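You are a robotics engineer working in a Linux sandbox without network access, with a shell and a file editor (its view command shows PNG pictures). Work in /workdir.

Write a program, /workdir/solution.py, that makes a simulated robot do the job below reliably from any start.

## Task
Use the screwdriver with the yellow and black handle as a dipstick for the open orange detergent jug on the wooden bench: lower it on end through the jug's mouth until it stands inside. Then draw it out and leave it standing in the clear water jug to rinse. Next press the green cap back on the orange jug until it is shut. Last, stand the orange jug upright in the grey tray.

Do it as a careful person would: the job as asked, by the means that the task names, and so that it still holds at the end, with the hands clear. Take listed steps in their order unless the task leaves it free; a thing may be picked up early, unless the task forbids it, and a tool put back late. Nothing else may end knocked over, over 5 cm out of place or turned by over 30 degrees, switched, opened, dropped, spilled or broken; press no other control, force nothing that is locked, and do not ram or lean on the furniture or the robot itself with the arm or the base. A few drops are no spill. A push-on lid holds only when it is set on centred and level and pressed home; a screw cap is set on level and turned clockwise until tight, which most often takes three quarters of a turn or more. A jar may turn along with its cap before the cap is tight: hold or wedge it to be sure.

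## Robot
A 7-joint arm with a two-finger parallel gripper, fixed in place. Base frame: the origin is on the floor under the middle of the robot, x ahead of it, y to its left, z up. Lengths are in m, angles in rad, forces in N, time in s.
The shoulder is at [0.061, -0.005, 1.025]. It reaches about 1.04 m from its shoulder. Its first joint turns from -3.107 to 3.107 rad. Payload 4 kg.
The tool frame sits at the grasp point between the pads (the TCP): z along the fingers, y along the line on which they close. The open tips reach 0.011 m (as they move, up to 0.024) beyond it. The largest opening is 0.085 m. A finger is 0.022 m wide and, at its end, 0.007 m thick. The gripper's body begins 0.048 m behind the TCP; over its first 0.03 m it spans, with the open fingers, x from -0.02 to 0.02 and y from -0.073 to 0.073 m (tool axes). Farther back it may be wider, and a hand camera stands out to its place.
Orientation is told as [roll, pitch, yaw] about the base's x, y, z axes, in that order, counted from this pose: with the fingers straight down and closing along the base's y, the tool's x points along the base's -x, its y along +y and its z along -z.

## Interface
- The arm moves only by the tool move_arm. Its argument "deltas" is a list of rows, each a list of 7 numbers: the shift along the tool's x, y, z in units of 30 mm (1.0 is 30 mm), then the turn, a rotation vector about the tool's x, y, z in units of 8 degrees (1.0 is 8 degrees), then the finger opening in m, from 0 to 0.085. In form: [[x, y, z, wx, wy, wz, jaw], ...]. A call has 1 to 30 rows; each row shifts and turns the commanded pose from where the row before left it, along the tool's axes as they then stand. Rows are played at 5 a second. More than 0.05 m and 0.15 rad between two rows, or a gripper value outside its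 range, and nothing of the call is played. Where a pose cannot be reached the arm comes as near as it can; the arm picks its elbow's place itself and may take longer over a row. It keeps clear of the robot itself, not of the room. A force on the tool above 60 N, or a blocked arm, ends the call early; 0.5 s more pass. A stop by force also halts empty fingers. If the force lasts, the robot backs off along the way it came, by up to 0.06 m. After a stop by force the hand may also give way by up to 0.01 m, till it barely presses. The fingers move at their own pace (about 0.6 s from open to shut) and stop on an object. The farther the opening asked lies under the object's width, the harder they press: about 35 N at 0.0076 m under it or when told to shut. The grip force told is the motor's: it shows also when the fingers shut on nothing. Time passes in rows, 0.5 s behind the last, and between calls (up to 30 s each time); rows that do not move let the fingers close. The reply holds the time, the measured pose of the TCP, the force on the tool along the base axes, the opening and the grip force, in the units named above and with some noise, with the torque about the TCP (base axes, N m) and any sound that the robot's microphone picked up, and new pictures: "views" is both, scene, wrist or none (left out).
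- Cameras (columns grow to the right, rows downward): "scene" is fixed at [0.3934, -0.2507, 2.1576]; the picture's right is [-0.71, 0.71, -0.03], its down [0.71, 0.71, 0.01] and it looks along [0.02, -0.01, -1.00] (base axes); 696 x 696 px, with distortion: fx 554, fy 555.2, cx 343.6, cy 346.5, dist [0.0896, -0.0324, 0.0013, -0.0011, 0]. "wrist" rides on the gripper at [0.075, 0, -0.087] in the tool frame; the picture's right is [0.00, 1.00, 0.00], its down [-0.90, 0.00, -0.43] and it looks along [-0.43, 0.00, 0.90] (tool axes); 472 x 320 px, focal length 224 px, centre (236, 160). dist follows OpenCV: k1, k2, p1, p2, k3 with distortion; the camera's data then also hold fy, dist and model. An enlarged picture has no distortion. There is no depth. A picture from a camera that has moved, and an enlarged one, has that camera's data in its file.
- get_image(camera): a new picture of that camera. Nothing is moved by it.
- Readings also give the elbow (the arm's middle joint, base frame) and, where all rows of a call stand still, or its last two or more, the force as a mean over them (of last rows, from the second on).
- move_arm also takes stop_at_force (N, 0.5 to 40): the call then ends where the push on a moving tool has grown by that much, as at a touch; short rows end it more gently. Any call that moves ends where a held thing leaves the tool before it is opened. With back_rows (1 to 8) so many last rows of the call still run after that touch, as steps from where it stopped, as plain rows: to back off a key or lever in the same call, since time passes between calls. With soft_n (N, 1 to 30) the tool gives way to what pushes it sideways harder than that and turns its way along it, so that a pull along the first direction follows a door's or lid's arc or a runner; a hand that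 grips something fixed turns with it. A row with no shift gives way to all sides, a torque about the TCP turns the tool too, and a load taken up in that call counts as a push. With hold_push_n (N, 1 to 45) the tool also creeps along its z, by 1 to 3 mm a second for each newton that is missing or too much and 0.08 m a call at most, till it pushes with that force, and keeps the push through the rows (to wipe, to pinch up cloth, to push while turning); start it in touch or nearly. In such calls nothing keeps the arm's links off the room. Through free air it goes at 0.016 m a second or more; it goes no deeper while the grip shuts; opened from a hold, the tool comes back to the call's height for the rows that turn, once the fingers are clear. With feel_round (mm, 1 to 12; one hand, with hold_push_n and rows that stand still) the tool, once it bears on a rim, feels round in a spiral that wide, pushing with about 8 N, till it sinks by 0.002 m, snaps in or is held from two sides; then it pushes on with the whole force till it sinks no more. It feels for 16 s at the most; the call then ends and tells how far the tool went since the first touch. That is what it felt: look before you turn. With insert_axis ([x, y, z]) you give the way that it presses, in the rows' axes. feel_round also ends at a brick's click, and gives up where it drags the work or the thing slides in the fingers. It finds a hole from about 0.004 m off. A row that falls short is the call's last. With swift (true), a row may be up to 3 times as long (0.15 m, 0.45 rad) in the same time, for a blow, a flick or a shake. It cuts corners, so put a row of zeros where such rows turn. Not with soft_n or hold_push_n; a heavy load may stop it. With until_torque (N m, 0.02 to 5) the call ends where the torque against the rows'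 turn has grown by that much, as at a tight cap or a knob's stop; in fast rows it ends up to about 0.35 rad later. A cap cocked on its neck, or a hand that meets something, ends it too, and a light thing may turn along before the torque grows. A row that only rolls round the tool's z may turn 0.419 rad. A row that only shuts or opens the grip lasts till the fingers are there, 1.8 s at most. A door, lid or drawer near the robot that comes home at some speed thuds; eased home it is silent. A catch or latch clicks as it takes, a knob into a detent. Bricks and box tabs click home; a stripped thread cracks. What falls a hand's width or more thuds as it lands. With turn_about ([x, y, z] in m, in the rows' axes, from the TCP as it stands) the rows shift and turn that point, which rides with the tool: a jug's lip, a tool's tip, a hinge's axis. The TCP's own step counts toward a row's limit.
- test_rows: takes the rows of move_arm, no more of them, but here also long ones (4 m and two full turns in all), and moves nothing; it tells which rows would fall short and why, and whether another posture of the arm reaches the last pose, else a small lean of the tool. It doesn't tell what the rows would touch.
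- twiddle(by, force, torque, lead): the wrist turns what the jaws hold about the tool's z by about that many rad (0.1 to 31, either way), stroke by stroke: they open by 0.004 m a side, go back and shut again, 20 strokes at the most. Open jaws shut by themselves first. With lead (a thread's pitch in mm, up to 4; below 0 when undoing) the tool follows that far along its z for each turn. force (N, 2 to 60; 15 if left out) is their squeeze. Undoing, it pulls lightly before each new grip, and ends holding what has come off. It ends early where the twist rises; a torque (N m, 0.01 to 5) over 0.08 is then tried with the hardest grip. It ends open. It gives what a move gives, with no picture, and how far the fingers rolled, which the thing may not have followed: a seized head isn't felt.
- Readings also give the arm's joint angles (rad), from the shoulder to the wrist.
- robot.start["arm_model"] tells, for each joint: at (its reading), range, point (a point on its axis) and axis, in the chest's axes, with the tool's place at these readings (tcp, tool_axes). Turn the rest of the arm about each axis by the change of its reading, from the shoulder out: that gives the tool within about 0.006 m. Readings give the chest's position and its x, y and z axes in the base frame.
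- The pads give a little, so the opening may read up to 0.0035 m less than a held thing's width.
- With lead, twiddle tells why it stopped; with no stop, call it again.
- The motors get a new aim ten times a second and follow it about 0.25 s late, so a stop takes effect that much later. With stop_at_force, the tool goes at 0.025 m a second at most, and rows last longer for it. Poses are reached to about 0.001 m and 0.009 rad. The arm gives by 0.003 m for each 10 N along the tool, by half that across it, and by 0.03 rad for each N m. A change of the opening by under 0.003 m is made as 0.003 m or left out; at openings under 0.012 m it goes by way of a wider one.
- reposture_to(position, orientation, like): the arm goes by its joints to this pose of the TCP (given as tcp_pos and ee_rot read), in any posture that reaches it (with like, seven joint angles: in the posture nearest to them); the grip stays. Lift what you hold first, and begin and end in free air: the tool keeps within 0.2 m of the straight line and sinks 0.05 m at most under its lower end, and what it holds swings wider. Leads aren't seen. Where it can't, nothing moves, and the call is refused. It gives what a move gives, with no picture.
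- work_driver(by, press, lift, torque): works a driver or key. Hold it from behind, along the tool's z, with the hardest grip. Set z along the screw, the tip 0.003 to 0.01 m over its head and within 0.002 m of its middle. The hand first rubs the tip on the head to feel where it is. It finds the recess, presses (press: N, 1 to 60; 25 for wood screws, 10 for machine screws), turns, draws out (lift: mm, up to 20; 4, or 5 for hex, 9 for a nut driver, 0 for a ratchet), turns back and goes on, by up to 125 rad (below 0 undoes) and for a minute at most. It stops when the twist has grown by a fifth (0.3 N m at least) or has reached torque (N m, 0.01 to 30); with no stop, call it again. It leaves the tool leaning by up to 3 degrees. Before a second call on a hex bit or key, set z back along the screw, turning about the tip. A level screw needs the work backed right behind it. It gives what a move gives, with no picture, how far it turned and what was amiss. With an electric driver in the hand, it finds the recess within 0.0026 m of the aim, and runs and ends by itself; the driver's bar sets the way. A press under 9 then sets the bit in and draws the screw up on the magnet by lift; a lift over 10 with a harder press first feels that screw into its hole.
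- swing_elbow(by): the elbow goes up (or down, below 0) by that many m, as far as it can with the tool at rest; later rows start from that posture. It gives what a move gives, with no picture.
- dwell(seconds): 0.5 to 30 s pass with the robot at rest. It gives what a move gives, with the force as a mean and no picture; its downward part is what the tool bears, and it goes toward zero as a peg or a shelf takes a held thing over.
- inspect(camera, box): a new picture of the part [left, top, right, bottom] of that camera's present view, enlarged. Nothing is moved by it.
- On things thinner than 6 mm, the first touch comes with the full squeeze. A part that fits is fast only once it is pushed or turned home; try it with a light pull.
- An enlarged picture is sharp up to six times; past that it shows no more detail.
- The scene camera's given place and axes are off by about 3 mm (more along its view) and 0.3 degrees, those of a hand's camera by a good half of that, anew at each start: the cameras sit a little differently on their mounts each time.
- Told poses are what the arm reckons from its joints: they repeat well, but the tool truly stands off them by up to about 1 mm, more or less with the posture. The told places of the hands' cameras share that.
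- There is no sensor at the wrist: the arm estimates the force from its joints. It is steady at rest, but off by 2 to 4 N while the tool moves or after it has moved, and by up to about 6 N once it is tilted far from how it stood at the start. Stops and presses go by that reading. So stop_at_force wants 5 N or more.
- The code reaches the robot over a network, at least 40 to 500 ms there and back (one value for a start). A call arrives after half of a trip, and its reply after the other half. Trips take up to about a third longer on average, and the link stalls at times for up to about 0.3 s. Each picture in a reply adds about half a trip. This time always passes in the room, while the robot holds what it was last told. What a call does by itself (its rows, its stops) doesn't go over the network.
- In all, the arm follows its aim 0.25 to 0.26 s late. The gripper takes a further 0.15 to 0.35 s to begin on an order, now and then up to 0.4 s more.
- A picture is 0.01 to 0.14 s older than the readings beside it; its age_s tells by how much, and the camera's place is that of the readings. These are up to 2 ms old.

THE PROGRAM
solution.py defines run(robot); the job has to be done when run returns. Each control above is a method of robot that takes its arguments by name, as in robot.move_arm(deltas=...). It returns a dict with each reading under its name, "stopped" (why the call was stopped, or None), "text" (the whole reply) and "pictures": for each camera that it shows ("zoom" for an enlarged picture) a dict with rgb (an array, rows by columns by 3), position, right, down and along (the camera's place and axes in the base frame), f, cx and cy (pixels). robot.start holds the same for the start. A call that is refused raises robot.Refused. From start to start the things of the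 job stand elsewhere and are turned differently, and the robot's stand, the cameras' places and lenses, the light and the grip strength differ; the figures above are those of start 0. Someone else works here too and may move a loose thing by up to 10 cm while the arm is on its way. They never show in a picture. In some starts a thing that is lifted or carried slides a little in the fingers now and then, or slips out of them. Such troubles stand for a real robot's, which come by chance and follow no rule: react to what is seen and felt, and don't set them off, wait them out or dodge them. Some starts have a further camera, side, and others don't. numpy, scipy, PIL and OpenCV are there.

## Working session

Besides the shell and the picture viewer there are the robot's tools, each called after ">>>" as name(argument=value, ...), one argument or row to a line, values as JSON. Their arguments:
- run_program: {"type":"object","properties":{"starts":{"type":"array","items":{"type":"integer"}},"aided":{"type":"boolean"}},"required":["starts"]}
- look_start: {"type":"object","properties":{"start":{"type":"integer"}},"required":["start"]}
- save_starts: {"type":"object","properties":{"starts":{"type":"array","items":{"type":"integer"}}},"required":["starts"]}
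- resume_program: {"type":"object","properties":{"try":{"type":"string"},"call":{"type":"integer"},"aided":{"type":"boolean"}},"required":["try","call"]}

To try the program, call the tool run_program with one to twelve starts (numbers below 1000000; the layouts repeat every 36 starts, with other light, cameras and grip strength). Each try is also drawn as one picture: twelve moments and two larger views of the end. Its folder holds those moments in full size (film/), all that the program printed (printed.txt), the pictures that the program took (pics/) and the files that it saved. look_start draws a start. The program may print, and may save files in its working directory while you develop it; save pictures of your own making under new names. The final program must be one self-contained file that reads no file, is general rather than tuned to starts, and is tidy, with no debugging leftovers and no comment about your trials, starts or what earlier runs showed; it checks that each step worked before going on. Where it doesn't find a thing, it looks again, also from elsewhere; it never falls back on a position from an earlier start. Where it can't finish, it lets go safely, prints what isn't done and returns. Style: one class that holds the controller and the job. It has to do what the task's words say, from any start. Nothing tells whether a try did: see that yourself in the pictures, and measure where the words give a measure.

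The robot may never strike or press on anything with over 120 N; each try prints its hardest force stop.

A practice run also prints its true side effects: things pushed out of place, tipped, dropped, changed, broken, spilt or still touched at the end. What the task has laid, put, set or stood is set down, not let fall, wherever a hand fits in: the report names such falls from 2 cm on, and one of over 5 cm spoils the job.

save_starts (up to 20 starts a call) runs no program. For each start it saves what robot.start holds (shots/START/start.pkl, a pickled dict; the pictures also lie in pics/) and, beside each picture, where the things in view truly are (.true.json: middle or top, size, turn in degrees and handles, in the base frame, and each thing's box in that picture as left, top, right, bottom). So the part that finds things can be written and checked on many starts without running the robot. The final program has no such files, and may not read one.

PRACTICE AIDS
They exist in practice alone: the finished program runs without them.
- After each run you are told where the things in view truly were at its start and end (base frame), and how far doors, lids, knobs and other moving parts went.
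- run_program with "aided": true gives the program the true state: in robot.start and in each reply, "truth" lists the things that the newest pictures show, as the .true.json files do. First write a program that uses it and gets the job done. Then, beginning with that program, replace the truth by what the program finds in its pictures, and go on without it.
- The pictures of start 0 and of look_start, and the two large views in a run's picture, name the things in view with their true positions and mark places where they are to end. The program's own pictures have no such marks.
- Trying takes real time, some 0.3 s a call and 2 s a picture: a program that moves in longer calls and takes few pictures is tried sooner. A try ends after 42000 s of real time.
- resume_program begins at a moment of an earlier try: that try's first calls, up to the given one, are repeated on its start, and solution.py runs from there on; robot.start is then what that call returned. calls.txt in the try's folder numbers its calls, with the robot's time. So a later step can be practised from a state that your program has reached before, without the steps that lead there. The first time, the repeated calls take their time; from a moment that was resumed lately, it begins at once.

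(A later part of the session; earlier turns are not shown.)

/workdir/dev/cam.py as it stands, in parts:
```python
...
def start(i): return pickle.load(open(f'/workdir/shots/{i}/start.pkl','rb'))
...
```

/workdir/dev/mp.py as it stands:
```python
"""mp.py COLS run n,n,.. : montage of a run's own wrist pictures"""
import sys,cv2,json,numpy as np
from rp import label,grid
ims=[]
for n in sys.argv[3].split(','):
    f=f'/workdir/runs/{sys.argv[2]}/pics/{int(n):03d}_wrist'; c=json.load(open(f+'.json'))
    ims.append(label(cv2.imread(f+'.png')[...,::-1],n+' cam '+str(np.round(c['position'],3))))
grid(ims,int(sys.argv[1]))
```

>>> run_program(
  starts=[135,136,137,138,139,140,141,142,143,144,145,146],
)

```text
start 135: the program ran to its end; ended at 250 s after 125 calls; force stops 0; side effects: none; picture: runs/052_start135/film.png
truly, at the start (base frame, m): flat screwdriver middle [0.332, -0.568, 0.895], turned 140.0 degrees; detergent jug middle [0.522, -0.441, 0.962], turned -135.0 degrees; water jug middle [0.155, -0.679, 0.955], turned 124.0 degrees; odds and ends tray middle [0.742, -0.15, 0.895], turned -88.0 degrees
truly, at the end (base frame, m): flat screwdriver middle [0.16, -0.718, 0.988], turned 59.0 degrees; detergent jug middle [0.734, -0.159, 0.966], turned -110.0 degrees; water jug middle [0.157, -0.679, 0.955], turned 122.0 degrees; odds and ends tray middle [0.742, -0.15, 0.895], turned -88.0 degrees
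truly, parts that move: machine bolts drawer slides from 0 (shut) to 105 (open) mm: 0 at the start, 0 to 0 on the way, 0 at the end; wire nuts drawer slides from 0 (shut) to 105 (open) mm: 0 at the start, 0 to 0 on the way, 0 at the end; hex nuts drawer slides from 0 (shut) to 105 (open) mm: 0 at the start, 0 to 0 on the way, 0 at the end; tap seals drawer slides from 0 (shut) to 105 (open) mm: 0 at the start, 0 to 0 on the way, 0 at the end; long screws drawer slides from 0 (shut) to 105 (open) mm: 0 at the start, 0 to 0 on the way, 0 at the end; felt pads drawer slides from 0 (shut) to 105 (open) mm: -0 at the start, -0 to -0 on the way, -0 at the end; cable clips drawer slides from 0 (shut) to 105 (open) mm: -0 at the start, -0 to -0 on the way, -0 at the end; bumpers drawer slides from 0 (shut) to 105 (open) mm: -0 at the start, -0 to -0 on the way, -0 at the end

start 136: the program ran to its end; ended at 228 s after 112 calls; force stops 0; side effects: none; picture: runs/052_start136/film.png
truly, at the start (base frame, m): flat screwdriver middle [0.202, -0.561, 0.895], turned -135.0 degrees; detergent jug middle [0.512, -0.434, 0.962], turned 25.0 degrees; water jug middle [0.063, -0.697, 0.955], turned 140.0 degrees; odds and ends tray middle [0.69, -0.089, 0.895], turned 96.0 degrees; detergent jug cap middle [0.457, -0.321, 0.899], turned 135.0 degrees
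truly, at the end (base frame, m): flat screwdriver middle [0.068, -0.734, 0.989], turned 58.0 degrees; detergent jug middle [0.699, -0.082, 0.966], turned 66.0 degrees; water jug middle [0.063, -0.698, 0.955], turned 139.0 degrees; odds and ends tray middle [0.69, -0.089, 0.895], turned 96.0 degrees
truly, parts that move: wire nuts drawer slides from 0 (shut) to 105 (open) mm: 0 at the start, 0 to 0 on the way, 0 at the end; tap seals drawer slides from 0 (shut) to 105 (open) mm: 0 at the start, 0 to 0 on the way, 0 at the end; felt pads drawer slides from 0 (shut) to 105 (open) mm: -0 at the start, -0 to -0 on the way, -0 at the end; cable clips drawer slides from 0 (shut) to 105 (open) mm: -0 at the start, -0 to -0 on the way, -0 at the end; bumpers drawer slides from 0 (shut) to 105 (open) mm: -0 at the start, -0 to -0 on the way, -0 at the end; hose washers drawer slides from 0 (shut) to 105 (open) mm: 0 at the start, 0 to 0 on the way, 0 at the end; brass screws drawer slides from 0 (shut) to 105 (open) mm: 0 at the start, 0 to 0 on the way, 0 at the end; sandpaper drawer slides from 0 (shut) to 320 (open) mm: 0 at the start, 0 to 0 on the way, 0 at the end

start 137: the program ran to its end; ended at 247 s after 119 calls; force stops 0; side effects: none; picture: runs/052_start137/film.png
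truly, at the start (base frame, m): flat screwdriver middle [0.424, -0.287, 0.895], turned -165.0 degrees; detergent jug middle [0.485, -0.46, 0.962], turned -141.0 degrees; water jug middle [0.212, -0.655, 0.955], turned -130.0 degrees; odds and ends tray middle [0.688, -0.077, 0.895], turned 132.0 degrees; detergent jug cap middle [0.611, -0.167, 0.899], turned 135.0 degrees
truly, at the end (base frame, m): flat screwdriver middle [0.22, -0.661, 0.988], turned 79.0 degrees; detergent jug middle [0.677, -0.087, 0.966], turned -86.0 degrees; water jug middle [0.211, -0.655, 0.955], turned -131.0 degrees; odds and ends tray middle [0.688, -0.077, 0.895], turned 132.0 degrees
truly, parts that move: hex nuts drawer slides from 0 (shut) to 105 (open) mm: 0 at the start, 0 to 0 on the way, 0 at the end; tap seals drawer slides from 0 (shut) to 105 (open) mm: 0 at the start, 0 to 0 on the way, 0 at the end; machine bolts drawer slides from 0 (shut) to 105 (open) mm: 0 at the start, 0 to 0 on the way, 0 at the end; flat washers drawer slides from 0 (shut) to 105 (open) mm: 0 at the start, 0 to 0 on the way, 0 at the end; wire nuts drawer slides from 0 (shut) to 105 (open) mm: 0 at the start, 0 to 0 on the way, 0 at the end; shelf pins drawer slides from 0 (shut) to 105 (open) mm: 0 at the start, 0 to 0 on the way, 0 at the end; bumpers drawer slides from 0 (shut) to 105 (open) mm: -0 at the start, -0 to -0 on the way, -0 at the end; wall plugs drawer slides from 0 (shut) to 105 (open) mm: -0 at the start, -0 to -0 on the way, -0 at the end

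start 138: the program ran to its end; ended at 345 s after 150 calls; force stops 0; side effects: none; picture: runs/052_start138/film.png
truly, at the start (base frame, m): flat screwdriver middle [0.211, -0.624, 0.895], turned -135.0 degrees; detergent jug middle [0.381, -0.519, 0.962], turned -68.0 degrees; water jug middle [0.066, -0.77, 0.955], turned 150.0 degrees; odds and ends tray middle [0.619, -0.233, 0.895], turned -73.0 degrees; detergent jug cap middle [0.465, -0.383, 0.899], turned 135.0 degrees
truly, at the end (base frame, m): flat screwdriver middle [0.073, -0.811, 0.986], turned 65.0 degrees; detergent jug middle [0.62, -0.241, 0.966], turned -73.0 degrees; water jug middle [0.065, -0.771, 0.955], turned 150.0 degrees; odds and ends tray middle [0.619, -0.233, 0.895], turned -73.0 degrees
truly, parts that move: sandpaper drawer slides from 0 (shut) to 320 (open) mm: 0 at the start, 0 to 0 on the way, 0 at the end; end caps drawer slides from 0 (shut) to 105 (open) mm: 0 at the start, 0 to 0 on the way, 0 at the end; machine bolts drawer slides from 0 (shut) to 105 (open) mm: 0 at the start, 0 to 0 on the way, 0 at the end; wire nuts drawer slides from 0 (shut) to 105 (open) mm: 0 at the start, 0 to 0 on the way, 0 at the end; hex nuts drawer slides from 0 (shut) to 105 (open) mm: 0 at the start, 0 to 0 on the way, 0 at the end; tap seals drawer slides from 0 (shut) to 105 (open) mm: 0 at the start, 0 to 0 on the way, 0 at the end; felt pads drawer slides from 0 (shut) to 105 (open) mm: -0 at the start, -0 to -0 on the way, -0 at the end; cable clips drawer slides from 0 (shut) to 105 (open) mm: -0 at the start, -0 to -0 on the way, -0 at the end
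Trouble: the fingers missed the screwdriver

start 139: the program ran to its end; ended at 327 s after 125 calls; force stops 0; side effects: none; picture: runs/052_start139/film.png
truly, at the start (base frame, m): flat screwdriver middle [0.316, -0.507, 0.895], turned -88.0 degrees; detergent jug middle [0.447, -0.383, 0.962], turned -40.0 degrees; water jug middle [0.134, -0.673, 0.955], turned 163.0 degrees; odds and ends tray middle [0.65, -0.115, 0.895], turned 105.0 degrees
truly, at the end (base frame, m): flat screwdriver middle [0.146, -0.701, 0.989], turned 69.0 degrees; detergent jug middle [0.662, -0.118, 0.966], turned -43.0 degrees; water jug middle [0.134, -0.673, 0.955], turned 163.0 degrees; odds and ends tray middle [0.65, -0.115, 0.895], turned 105.0 degrees
truly, parts that move: sandpaper drawer slides from 0 (shut) to 320 (open) mm: 0 at the start, 0 to 0 on the way, 0 at the end; end caps drawer slides from 0 (shut) to 105 (open) mm: 0 at the start, 0 to 0 on the way, 0 at the end; spacers drawer slides from 0 (shut) to 105 (open) mm: -0 at the start, -0 to -0 on the way, -0 at the end; driver drawer slides from 0 (shut) to 320 (open) mm: 0 at the start, 0 to 0 on the way, 0 at the end; large plugs drawer slides from 0 (shut) to 105 (open) mm: 0 at the start, 0 to 0 on the way, 0 at the end; wall plugs drawer slides from 0 (shut) to 105 (open) mm: -0 at the start, -0 to -0 on the way, -0 at the end; hose washers drawer slides from 0 (shut) to 105 (open) mm: 0 at the start, 0 to 0 on the way, 0 at the end; flat washers drawer slides from 0 (shut) to 105 (open) mm: 0 at the start, 0 to 0 on the way, 0 at the end

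start 140: the program ran to its end; ended at 274 s after 132 calls; force stops 0; side effects: none; picture: runs/052_start140/film.png
truly, at the start (base frame, m): flat screwdriver middle [0.279, -0.468, 0.895], turned -116.0 degrees; detergent jug middle [0.427, -0.514, 0.962], turned -127.0 degrees; water jug middle [0.144, -0.619, 0.955], turned -41.0 degrees; odds and ends tray middle [0.745, -0.214, 0.895], turned -137.0 degrees
truly, at the end (base frame, m): flat screwdriver middle [0.116, -0.625, 0.988], turned 66.0 degrees; detergent jug middle [0.736, -0.221, 0.966], turned -138.0 degrees; water jug middle [0.144, -0.619, 0.955], turned -41.0 degrees; odds and ends tray middle [0.745, -0.214, 0.895], turned -137.0 degrees
truly, parts that move: hex nuts drawer slides from 0 (shut) to 105 (open) mm: 0 at the start, 0 to 0 on the way, 0 at the end; tap seals drawer slides from 0 (shut) to 105 (open) mm: 0 at the start, 0 to 0 on the way, 0 at the end; machine bolts drawer slides from 0 (shut) to 105 (open) mm: 0 at the start, 0 to 0 on the way, 0 at the end; wire nuts drawer slides from 0 (shut) to 105 (open) mm: 0 at the start, 0 to 0 on the way, 0 at the end; flat washers drawer slides from 0 (shut) to 105 (open) mm: 0 at the start, 0 to 0 on the way, 0 at the end; shelf pins drawer slides from 0 (shut) to 105 (open) mm: 0 at the start, 0 to 0 on the way, 0 at the end; bumpers drawer slides from 0 (shut) to 105 (open) mm: -0 at the start, -0 to -0 on the way, -0 at the end; wall plugs drawer slides from 0 (shut) to 105 (open) mm: -0 at the start, -0 to -0 on the way, -0 at the end
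Trouble: the cap slipped from the fingers

start 141: the program ran to its end; ended at 425 s after 164 calls; force stops 0; side effects: none; picture: runs/052_start141/film.png
truly, at the start (base frame, m): flat screwdriver middle [0.213, -0.472, 0.895], turned 122.0 degrees; detergent jug middle [0.351, -0.391, 0.962], turned -68.0 degrees; water jug middle [0.032, -0.643, 0.955], turned 7.0 degrees; odds and ends tray middle [0.629, -0.208, 0.895], turned -33.0 degrees
truly, at the end (base frame, m): flat screwdriver middle [-0.008, -0.665, 0.988], turned 67.0 degrees; detergent jug middle [0.629, -0.216, 0.966], turned -51.0 degrees; water jug middle [0.032, -0.644, 0.955], turned 7.0 degrees; odds and ends tray middle [0.629, -0.208, 0.895], turned -33.0 degrees
truly, parts that move: wire nuts drawer slides from 0 (shut) to 105 (open) mm: 0 at the start, 0 to 0 on the way, 0 at the end; tap seals drawer slides from 0 (shut) to 105 (open) mm: 0 at the start, 0 to 0 on the way, 0 at the end; cable clips drawer slides from 0 (shut) to 105 (open) mm: -0 at the start, -0 to -0 on the way, -0 at the end; bumpers drawer slides from 0 (shut) to 105 (open) mm: -0 at the start, -0 to -0 on the way, -0 at the end; shelf pins drawer slides from 0 (shut) to 105 (open) mm: 0 at the start, 0 to 0 on the way, 0 at the end; dowels drawer slides from 0 (shut) to 105 (open) mm: 0 at the start, 0 to 0 on the way, 0 at the end; eye screws drawer slides from 0 (shut) to 105 (open) mm: 0 at the start, 0 to 0 on the way, 0 at the end; fender washers drawer slides from 0 (shut) to 105 (open) mm: 0 at the start, 0 to 0 on the way, 0 at the end
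Trouble: the screwdriver slipped from the fingers
Trouble: the cap and the orange jug slipped from the fingers

start 142: the program ran to its end; ended at 278 s after 128 calls; force stops 0; side effects: none; picture: runs/052_start142/film.png
truly, at the start (base frame, m): flat screwdriver middle [0.308, -0.377, 0.895], turned 46.0 degrees; detergent jug middle [0.441, -0.419, 0.962], turned 109.0 degrees; water jug middle [0.237, -0.622, 0.955], turned -52.0 degrees; odds and ends tray middle [0.723, -0.154, 0.895], turned 51.0 degrees; detergent jug cap middle [0.511, -0.2, 0.899], turned 135.0 degrees
truly, at the end (base frame, m): flat screwdriver middle [0.219, -0.626, 0.988], turned 80.0 degrees; detergent jug middle [0.714, -0.142, 0.966], turned 85.0 degrees; water jug middle [0.237, -0.622, 0.955], turned -52.0 degrees; odds and ends tray middle [0.723, -0.154, 0.895], turned 51.0 degrees
truly, parts that move: hex nuts drawer slides from 0 (shut) to 105 (open) mm: 0 at the start, 0 to 0 on the way, 0 at the end; tap seals drawer slides from 0 (shut) to 105 (open) mm: 0 at the start, 0 to 0 on the way, 0 at the end; machine bolts drawer slides from 0 (shut) to 105 (open) mm: 0 at the start, 0 to 0 on the way, 0 at the end; wire nuts drawer slides from 0 (shut) to 105 (open) mm: 0 at the start, 0 to 0 on the way, 0 at the end; flat washers drawer slides from 0 (shut) to 105 (open) mm: 0 at the start, 0 to 0 on the way, 0 at the end; shelf pins drawer slides from 0 (shut) to 105 (open) mm: 0 at the start, 0 to 0 on the way, 0 at the end; bumpers drawer slides from 0 (shut) to 105 (open) mm: -0 at the start, -0 to -0 on the way, -0 at the end; wall plugs drawer slides from 0 (shut) to 105 (open) mm: -0 at the start, -0 to -0 on the way, -0 at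 the end

start 143: the program ran to its end; ended at 421 s after 186 calls; force stops 0; side effects: none; picture: runs/052_start143/film.png
truly, at the start (base frame, m): flat screwdriver middle [0.341, -0.371, 0.895], turned -114.0 degrees; detergent jug middle [0.434, -0.485, 0.962], turned -104.0 degrees; water jug middle [0.138, -0.664, 0.955], turned -83.0 degrees; odds and ends tray middle [0.707, -0.048, 0.895], turned 92.0 degrees
truly, at the end (base frame, m): flat screwdriver middle [0.125, -0.662, 0.988], turned 66.0 degrees; detergent jug middle [0.705, -0.058, 0.966], turned -89.0 degrees; water jug middle [0.138, -0.664, 0.955], turned -83.0 degrees; odds and ends tray middle [0.707, -0.048, 0.895], turned 92.0 degrees
truly, parts that move: bumpers drawer slides from 0 (shut) to 105 (open) mm: -0 at the start, -0 to -0 on the way, -0 at the end; sandpaper drawer slides from 0 (shut) to 320 (open) mm: 0 at the start, 0 to 0 on the way, 0 at the end; end caps drawer slides from 0 (shut) to 105 (open) mm: 0 at the start, 0 to 0 on the way, 0 at the end; spacers drawer slides from 0 (shut) to 105 (open) mm: -0 at the start, -0 to -0 on the way, -0 at the end; driver drawer slides from 0 (shut) to 320 (open) mm: 0 at the start, 0 to 0 on the way, 0 at the end; large plugs drawer slides from 0 (shut) to 105 (open) mm: 0 at the start, 0 to 0 on the way, 0 at the end; fender washers drawer slides from 0 (shut) to 105 (open) mm: 0 at the start, 0 to 0 on the way, 0 at the end; lock nuts drawer slides from 0 (shut) to 105 (open) mm: 0 at the start, 0 to 0 on the way, 0 at the end
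Trouble: the cap does not sit on the neck
Trouble: the cap is caught on the rim
Trouble: the cap has slid in the fingers

start 144: the program ran to its end; ended at 343 s after 147 calls; force stops 0; side effects: none; picture: runs/052_start144/film.png
truly, at the start (base frame, m): flat screwdriver middle [0.313, -0.471, 0.895], turned 82.0 degrees; detergent jug middle [0.555, -0.378, 0.962], turned 146.0 degrees; water jug middle [0.133, -0.602, 0.955], turned -110.0 degrees; odds and ends tray middle [0.788, -0.132, 0.895], turned 145.0 degrees; detergent jug cap middle [0.573, -0.205, 0.899], turned 135.0 degrees
truly, at the end (base frame, m): flat screwdriver middle [0.131, -0.603, 0.988], turned 72.0 degrees; detergent jug middle [0.778, -0.134, 0.966], turned 165.0 degrees; water jug middle [0.133, -0.602, 0.955], turned -110.0 degrees; odds and ends tray middle [0.788, -0.132, 0.895], turned 145.0 degrees
truly, parts that move: sandpaper drawer slides from 0 (shut) to 320 (open) mm: 0 at the start, 0 to 0 on the way, 0 at the end; driver drawer slides from 0 (shut) to 320 (open) mm: 0 at the start, 0 to 0 on the way, 0 at the end; end caps drawer slides from 0 (shut) to 105 (open) mm: 0 at the start, 0 to 0 on the way, 0 at the end; flat washers drawer slides from 0 (shut) to 105 (open) mm: 0 at the start, 0 to 0 on the way, 0 at the end; wall plugs drawer slides from 0 (shut) to 105 (open) mm: -0 at the start, -0 to -0 on the way, -0 at the end; shelf pins drawer slides from 0 (shut) to 105 (open) mm: 0 at the start, 0 to 0 on the way, 0 at the end; hose washers drawer slides from 0 (shut) to 105 (open) mm: 0 at the start, 0 to 0 on the way, 0 at the end; hex nuts drawer slides from 0 (shut) to 105 (open) mm: -0 at the start, -0 to -0 on the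 way, -0 at the end
Trouble: the cap and the orange jug slipped from the fingers

start 145: the program ran to its end; ended at 264 s after 114 calls; force stops 0; side effects: rinse jug was pushed out of place; picture: runs/052_start145/film.png
truly, at the start (base frame, m): flat screwdriver middle [0.168, -0.503, 0.895], turned -116.0 degrees; detergent jug middle [0.359, -0.505, 0.962], turned 43.0 degrees; water jug middle [0.016, -0.717, 0.955], turned 135.0 degrees; odds and ends tray middle [0.545, -0.173, 0.895], turned -91.0 degrees
truly, at the end (base frame, m): flat screwdriver middle [0.01, -0.766, 0.977], turned 90.0 degrees; detergent jug middle [0.543, -0.164, 0.966], turned 91.0 degrees; water jug middle [0.021, -0.777, 0.955], turned -94.0 degrees; odds and ends tray middle [0.545, -0.173, 0.895], turned -91.0 degrees
truly, parts that move: machine bolts drawer slides from 0 (shut) to 105 (open) mm: 0 at the start, 0 to 0 on the way, 0 at the end; wire nuts drawer slides from 0 (shut) to 105 (open) mm: 0 at the start, 0 to 0 on the way, 0 at the end; long screws drawer slides from 0 (shut) to 105 (open) mm: 0 at the start, 0 to 0 on the way, 0 at the end; felt pads drawer slides from 0 (shut) to 105 (open) mm: -0 at the start, -0 to -0 on the way, -0 at the end; hex nuts drawer slides from 0 (shut) to 105 (open) mm: 0 at the start, 0 to 0 on the way, 0 at the end; tap seals drawer slides from 0 (shut) to 105 (open) mm: 0 at the start, 0 to 0 on the way, 0 at the end; cable clips drawer slides from 0 (shut) to 105 (open) mm: -0 at the start, -0 to -0 on the way, -0 at the end; dowels drawer slides from 0 (shut) to 105 (open) mm: 0 at the start, 0 to 0 on the way, 0 at the end

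start 146: the program ran to its end; ended at 412 s after 186 calls; force stops 0; side effects: none; picture: runs/052_start146/film.png
truly, at the start (base frame, m): flat screwdriver middle [0.377, -0.545, 0.895], turned -90.0 degrees; detergent jug middle [0.508, -0.344, 0.962], turned -137.0 degrees; water jug middle [0.149, -0.668, 0.955], turned -106.0 degrees; odds and ends tray middle [0.757, -0.192, 0.895], turned -82.0 degrees
truly, at the end (base frame, m): flat screwdriver middle [0.143, -0.674, 0.985], turned 75.0 degrees; detergent jug middle [0.743, -0.197, 0.966], turned -119.0 degrees; water jug middle [0.149, -0.668, 0.955], turned -106.0 degrees; odds and ends tray middle [0.757, -0.192, 0.895], turned -82.0 degrees
truly, parts that move: machine bolts drawer slides from 0 (shut) to 105 (open) mm: 0 at the start, 0 to 0 on the way, 0 at the end; wire nuts drawer slides from 0 (shut) to 105 (open) mm: 0 at the start, 0 to 0 on the way, 0 at the end; hex nuts drawer slides from 0 (shut) to 105 (open) mm: 0 at the start, 0 to 0 on the way, 0 at the end; tap seals drawer slides from 0 (shut) to 105 (open) mm: 0 at the start, 0 to 0 on the way, 0 at the end; long screws drawer slides from 0 (shut) to 105 (open) mm: 0 at the start, 0 to 0 on the way, 0 at the end; felt pads drawer slides from 0 (shut) to 105 (open) mm: -0 at the start, -0 to -0 on the way, -0 at the end; cable clips drawer slides from 0 (shut) to 105 (open) mm: -0 at the start, -0 to -0 on the way, -0 at the end; wall plugs drawer slides from 0 (shut) to 105 (open) mm: -0 at the start, -0 to -0 on the way, -0 at the end
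Trouble: the screwdriver slipped from the fingers
Trouble: the screwdriver slipped from the fingers
Trouble: the screwdriver slipped from the fingers
```

```bash
cd /workdir; ls runs/052_start145/pics | grep wrist.png | cut -c1-3 | tr '\n' ' '; echo; sed -n 1,72p runs/052_start145/calls.txt | sed 's/ s move_arm//' | tr '\n' ';'
```

```text
000 004 006 009 012 016 021 025 029 040 044 052 055 059 070 073 077 081 084 087 096 098 114 117 119 121 127 137 139 143 
1 0.9;2 6.1;3 7.2;4 9.9;5 10.9;6 13.7;7 14.8;8 21.7;9 22.7;10 24.6;11 30.2;12 31.2;13 34.9;14 36.5;15 38.2;16 39.1;17 46.6;18 51.0;19 52.0;20 57.1;21 58.2;22 59.9;23 61.0;24 62.0;25 67.0;26 70.7;27 73.5;28 75.0;29 77.0;30 78.0;31 79.6;32 80.8;33 81.9;34 86.7;35 88.6;36 91.5;37 98.3;38 100.8;39 101.8;40 107.7;41 108.7;42 113.6;43 115.3 s swing_elbow;44 116.4;45 118.0;46 119.0;47 120.1;48 124.5;49 128.8;50 131.8;51 133.3;52 135.4;53 136.4;54 141.8;55 142.8;56 144.6;57 146.2;58 147.2;59 150.9;60 152.9;61 153.9;62 155.8;63 159.6;64 160.9;65 163.4;66 164.4;67 167.6;68 168.5;69 169.6;70 175.2;71 177.5;72 178.9;
```

View /workdir/runs/052_start145/film.png

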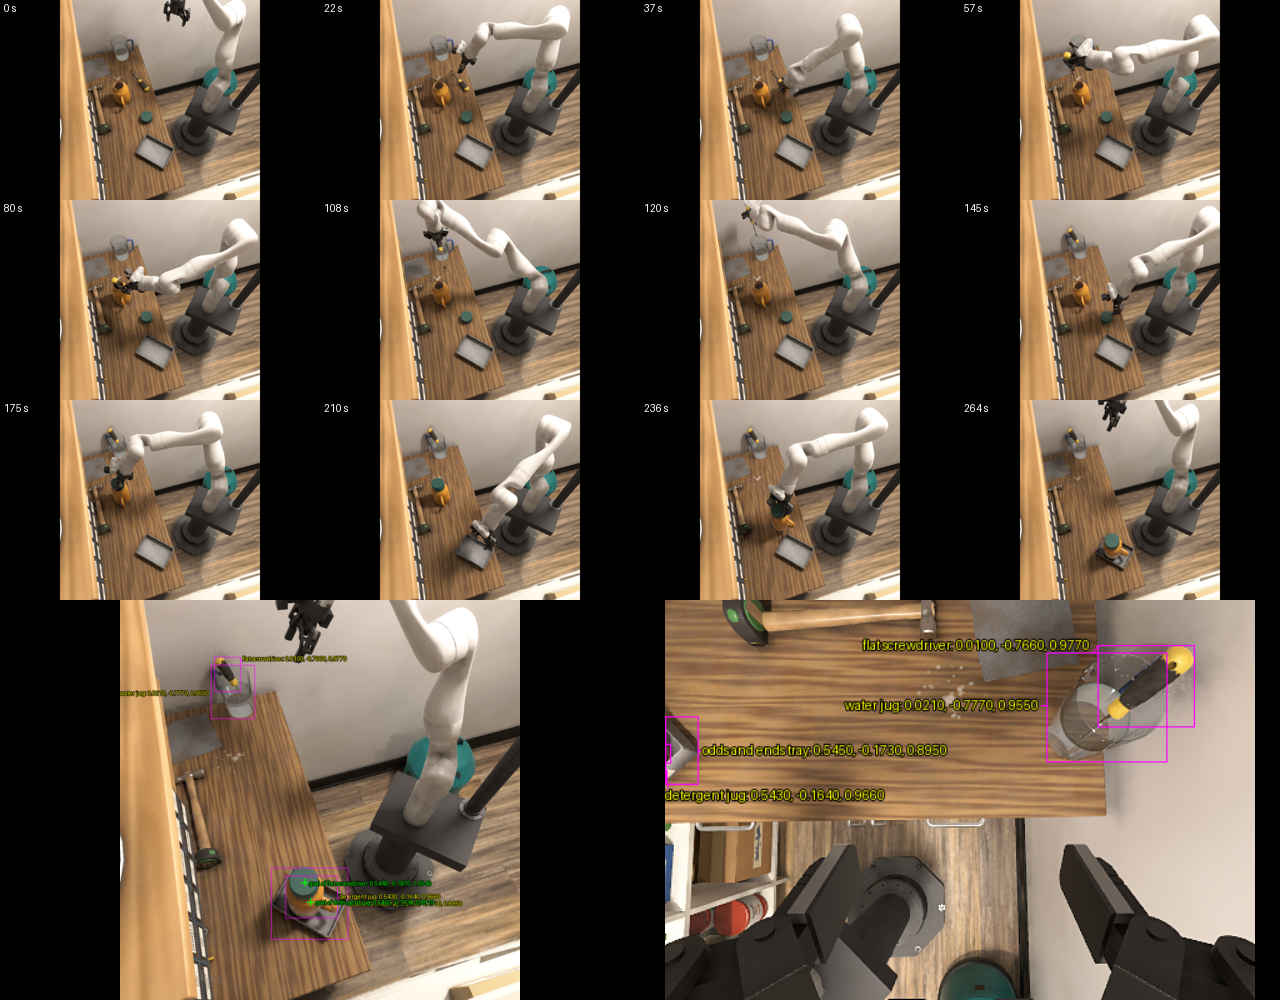

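```bash
cd /workdir/dev; timeout 100 python mp.py 3 052_start145 9,52,55,59,70,73
```

```text
(no output)
```

View /workdir/viz/s.jpg

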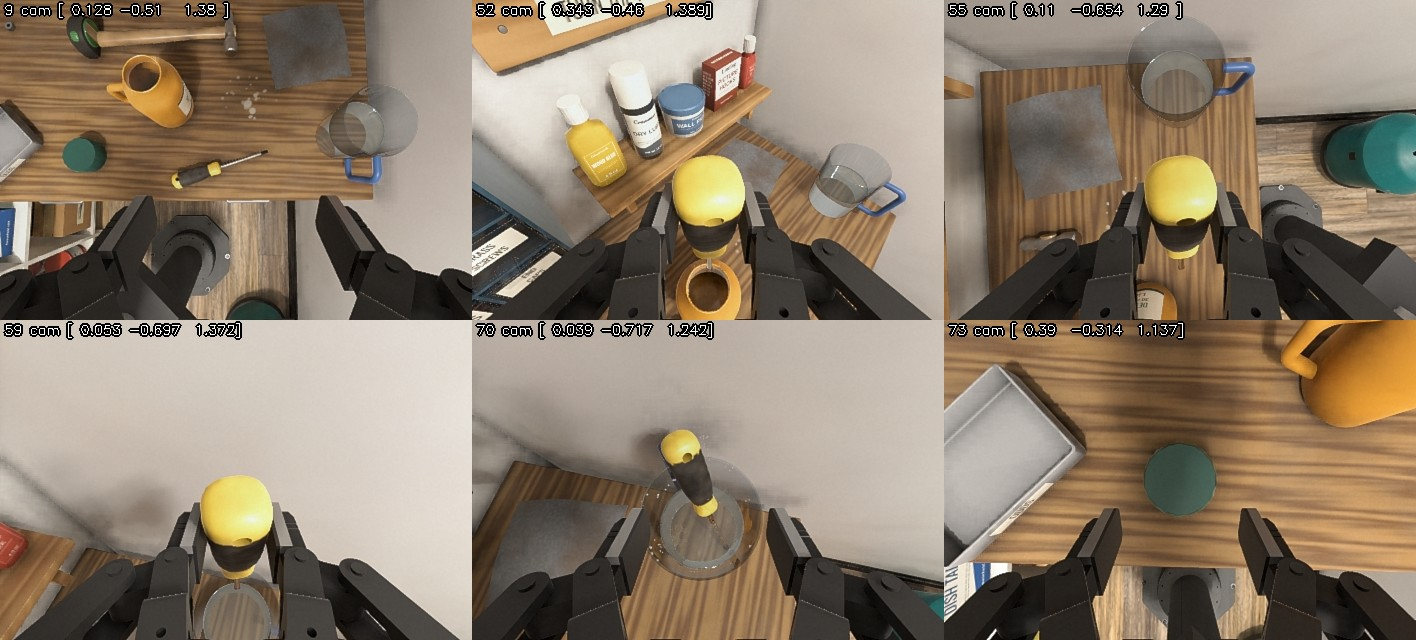

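```bash
cd /workdir; cat > solution.py <<'E'
def run(robot):
    print({k:robot.start[k] for k in ('stopped','tcp_pos','ee_rot','ft_force','grip_width','joint angles')})
    print([l for l in robot.start['text'].splitlines() if l.startswith(('heard','out of','stopped'))])
    robot.get_image(camera='wrist'); robot.get_image(camera='scene')
E
```

```text
(no output)
```

>>> resume_program(
  try="052_start145",
  call=50,
)

```text
start 145: the program ran to its end; ended at 133 s after 2 calls; force stops 0; side effects: flat screwdriver is still touched; picture: runs/053_start145/film.png
truly, at the start (base frame, m): flat screwdriver middle [0.168, -0.503, 0.895], turned -116.0 degrees; detergent jug middle [0.359, -0.505, 0.962], turned 43.0 degrees; water jug middle [0.016, -0.717, 0.955], turned 135.0 degrees; odds and ends tray middle [0.545, -0.173, 0.895], turned -91.0 degrees
truly, at the end (base frame, m): flat screwdriver middle [0.014, -0.756, 0.99], turned 58.0 degrees; detergent jug middle [0.359, -0.505, 0.962], turned 43.0 degrees; water jug middle [0.012, -0.721, 0.956], turned 135.0 degrees; odds and ends tray middle [0.545, -0.173, 0.895], turned -91.0 degrees; gray shop rag middle [0.227, -0.838, 0.881], its own corners [[0.204, -0.711, 0.883], [0.103, -0.856, 0.881], [0.248, -0.959, 0.881], [0.349, -0.814, 0.881]], 100% lying open; thread seal bottle middle [0.243, -0.946, 1.131], turned -132.0 degrees; picture hooks box middle [0.304, -0.884, 1.126], turned -134.0 degrees; wall filler tub middle [0.382, -0.809, 1.111], turned -136.0 degrees; sandpaper drawer middle [0.196, -0.621, 0.75], slid to 0.0 (shut 0.0, open 0.32); hammer middle [0.462, -0.627, 0.896], turned -132.0 degrees; dry lube can middle [0.442, -0.741, 1.156], turned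 -144.0 degrees
truly, parts that move: machine bolts drawer slides from 0 (shut) to 105 (open) mm: 0 at the start, 0 to 0 on the way, 0 at the end; wire nuts drawer slides from 0 (shut) to 105 (open) mm: 0 at the start, 0 to 0 on the way, 0 at the end; long screws drawer slides from 0 (shut) to 105 (open) mm: 0 at the start, 0 to 0 on the way, 0 at the end; felt pads drawer slides from 0 (shut) to 105 (open) mm: -0 at the start, -0 to -0 on the way, -0 at the end; hex nuts drawer slides from 0 (shut) to 105 (open) mm: 0 at the start, 0 to 0 on the way, 0 at the end; tap seals drawer slides from 0 (shut) to 105 (open) mm: 0 at the start, 0 to 0 on the way, 0 at the end; cable clips drawer slides from 0 (shut) to 105 (open) mm: -0 at the start, -0 to -0 on the way, -0 at the end; dowels drawer slides from 0 (shut) to 105 (open) mm: 0 at the start, 0 to 0 on the way, 0 at the end
{'stopped': "stopped in row 11: the force on the tool changed by as much as was asked; the commanded pose now lies on the row's line, as far along as the tool got", 'tcp_pos': [0.0056, -0.7703, 1.0714], 'ee_rot': [-0.005, 0.786, 0.988], 'ft_force': [3.2, 2.3, 2.5], 'grip_width': 0.0332, 'joint angles': [-1.377, 0.728, 0.19, 1.004, 0.456, 0.822, -0.883]}
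["stopped in row 11: the force on the tool changed by as much as was asked; the commanded pose now lies on the row's line, as far along as the tool got"]
```

```bash
cd /workdir; cat solution.py | head -30; ls runs | tail -20; ls runs/053*/ runs/053*/pics; wc -l dev/sol.py
```

```text
def run(robot):
    print({k:robot.start[k] for k in ('stopped','tcp_pos','ee_rot','ft_force','grip_width','joint angles')})
    print([l for l in robot.start['text'].splitlines() if l.startswith(('heard','out of','stopped'))])
    robot.get_image(camera='wrist'); robot.get_image(camera='scene')
052_start142
052_start143
052_start144
052_start145
052_start146
053_start145
old08_start1
old08_start2
old08_start3
old08_start4
old08_start5
old08_start6
old09_start10
old09_start11
old09_start12
old09_start13
old09_start14
old09_start7
old09_start8
old09_start9
runs/053_start145/:
calls.txt
film
film.png
pics
printed.txt
solution.py

runs/053_start145/pics:
069_wrist.json
069_wrist.png
070_scene.json
070_scene.png
1362 dev/sol.py
```

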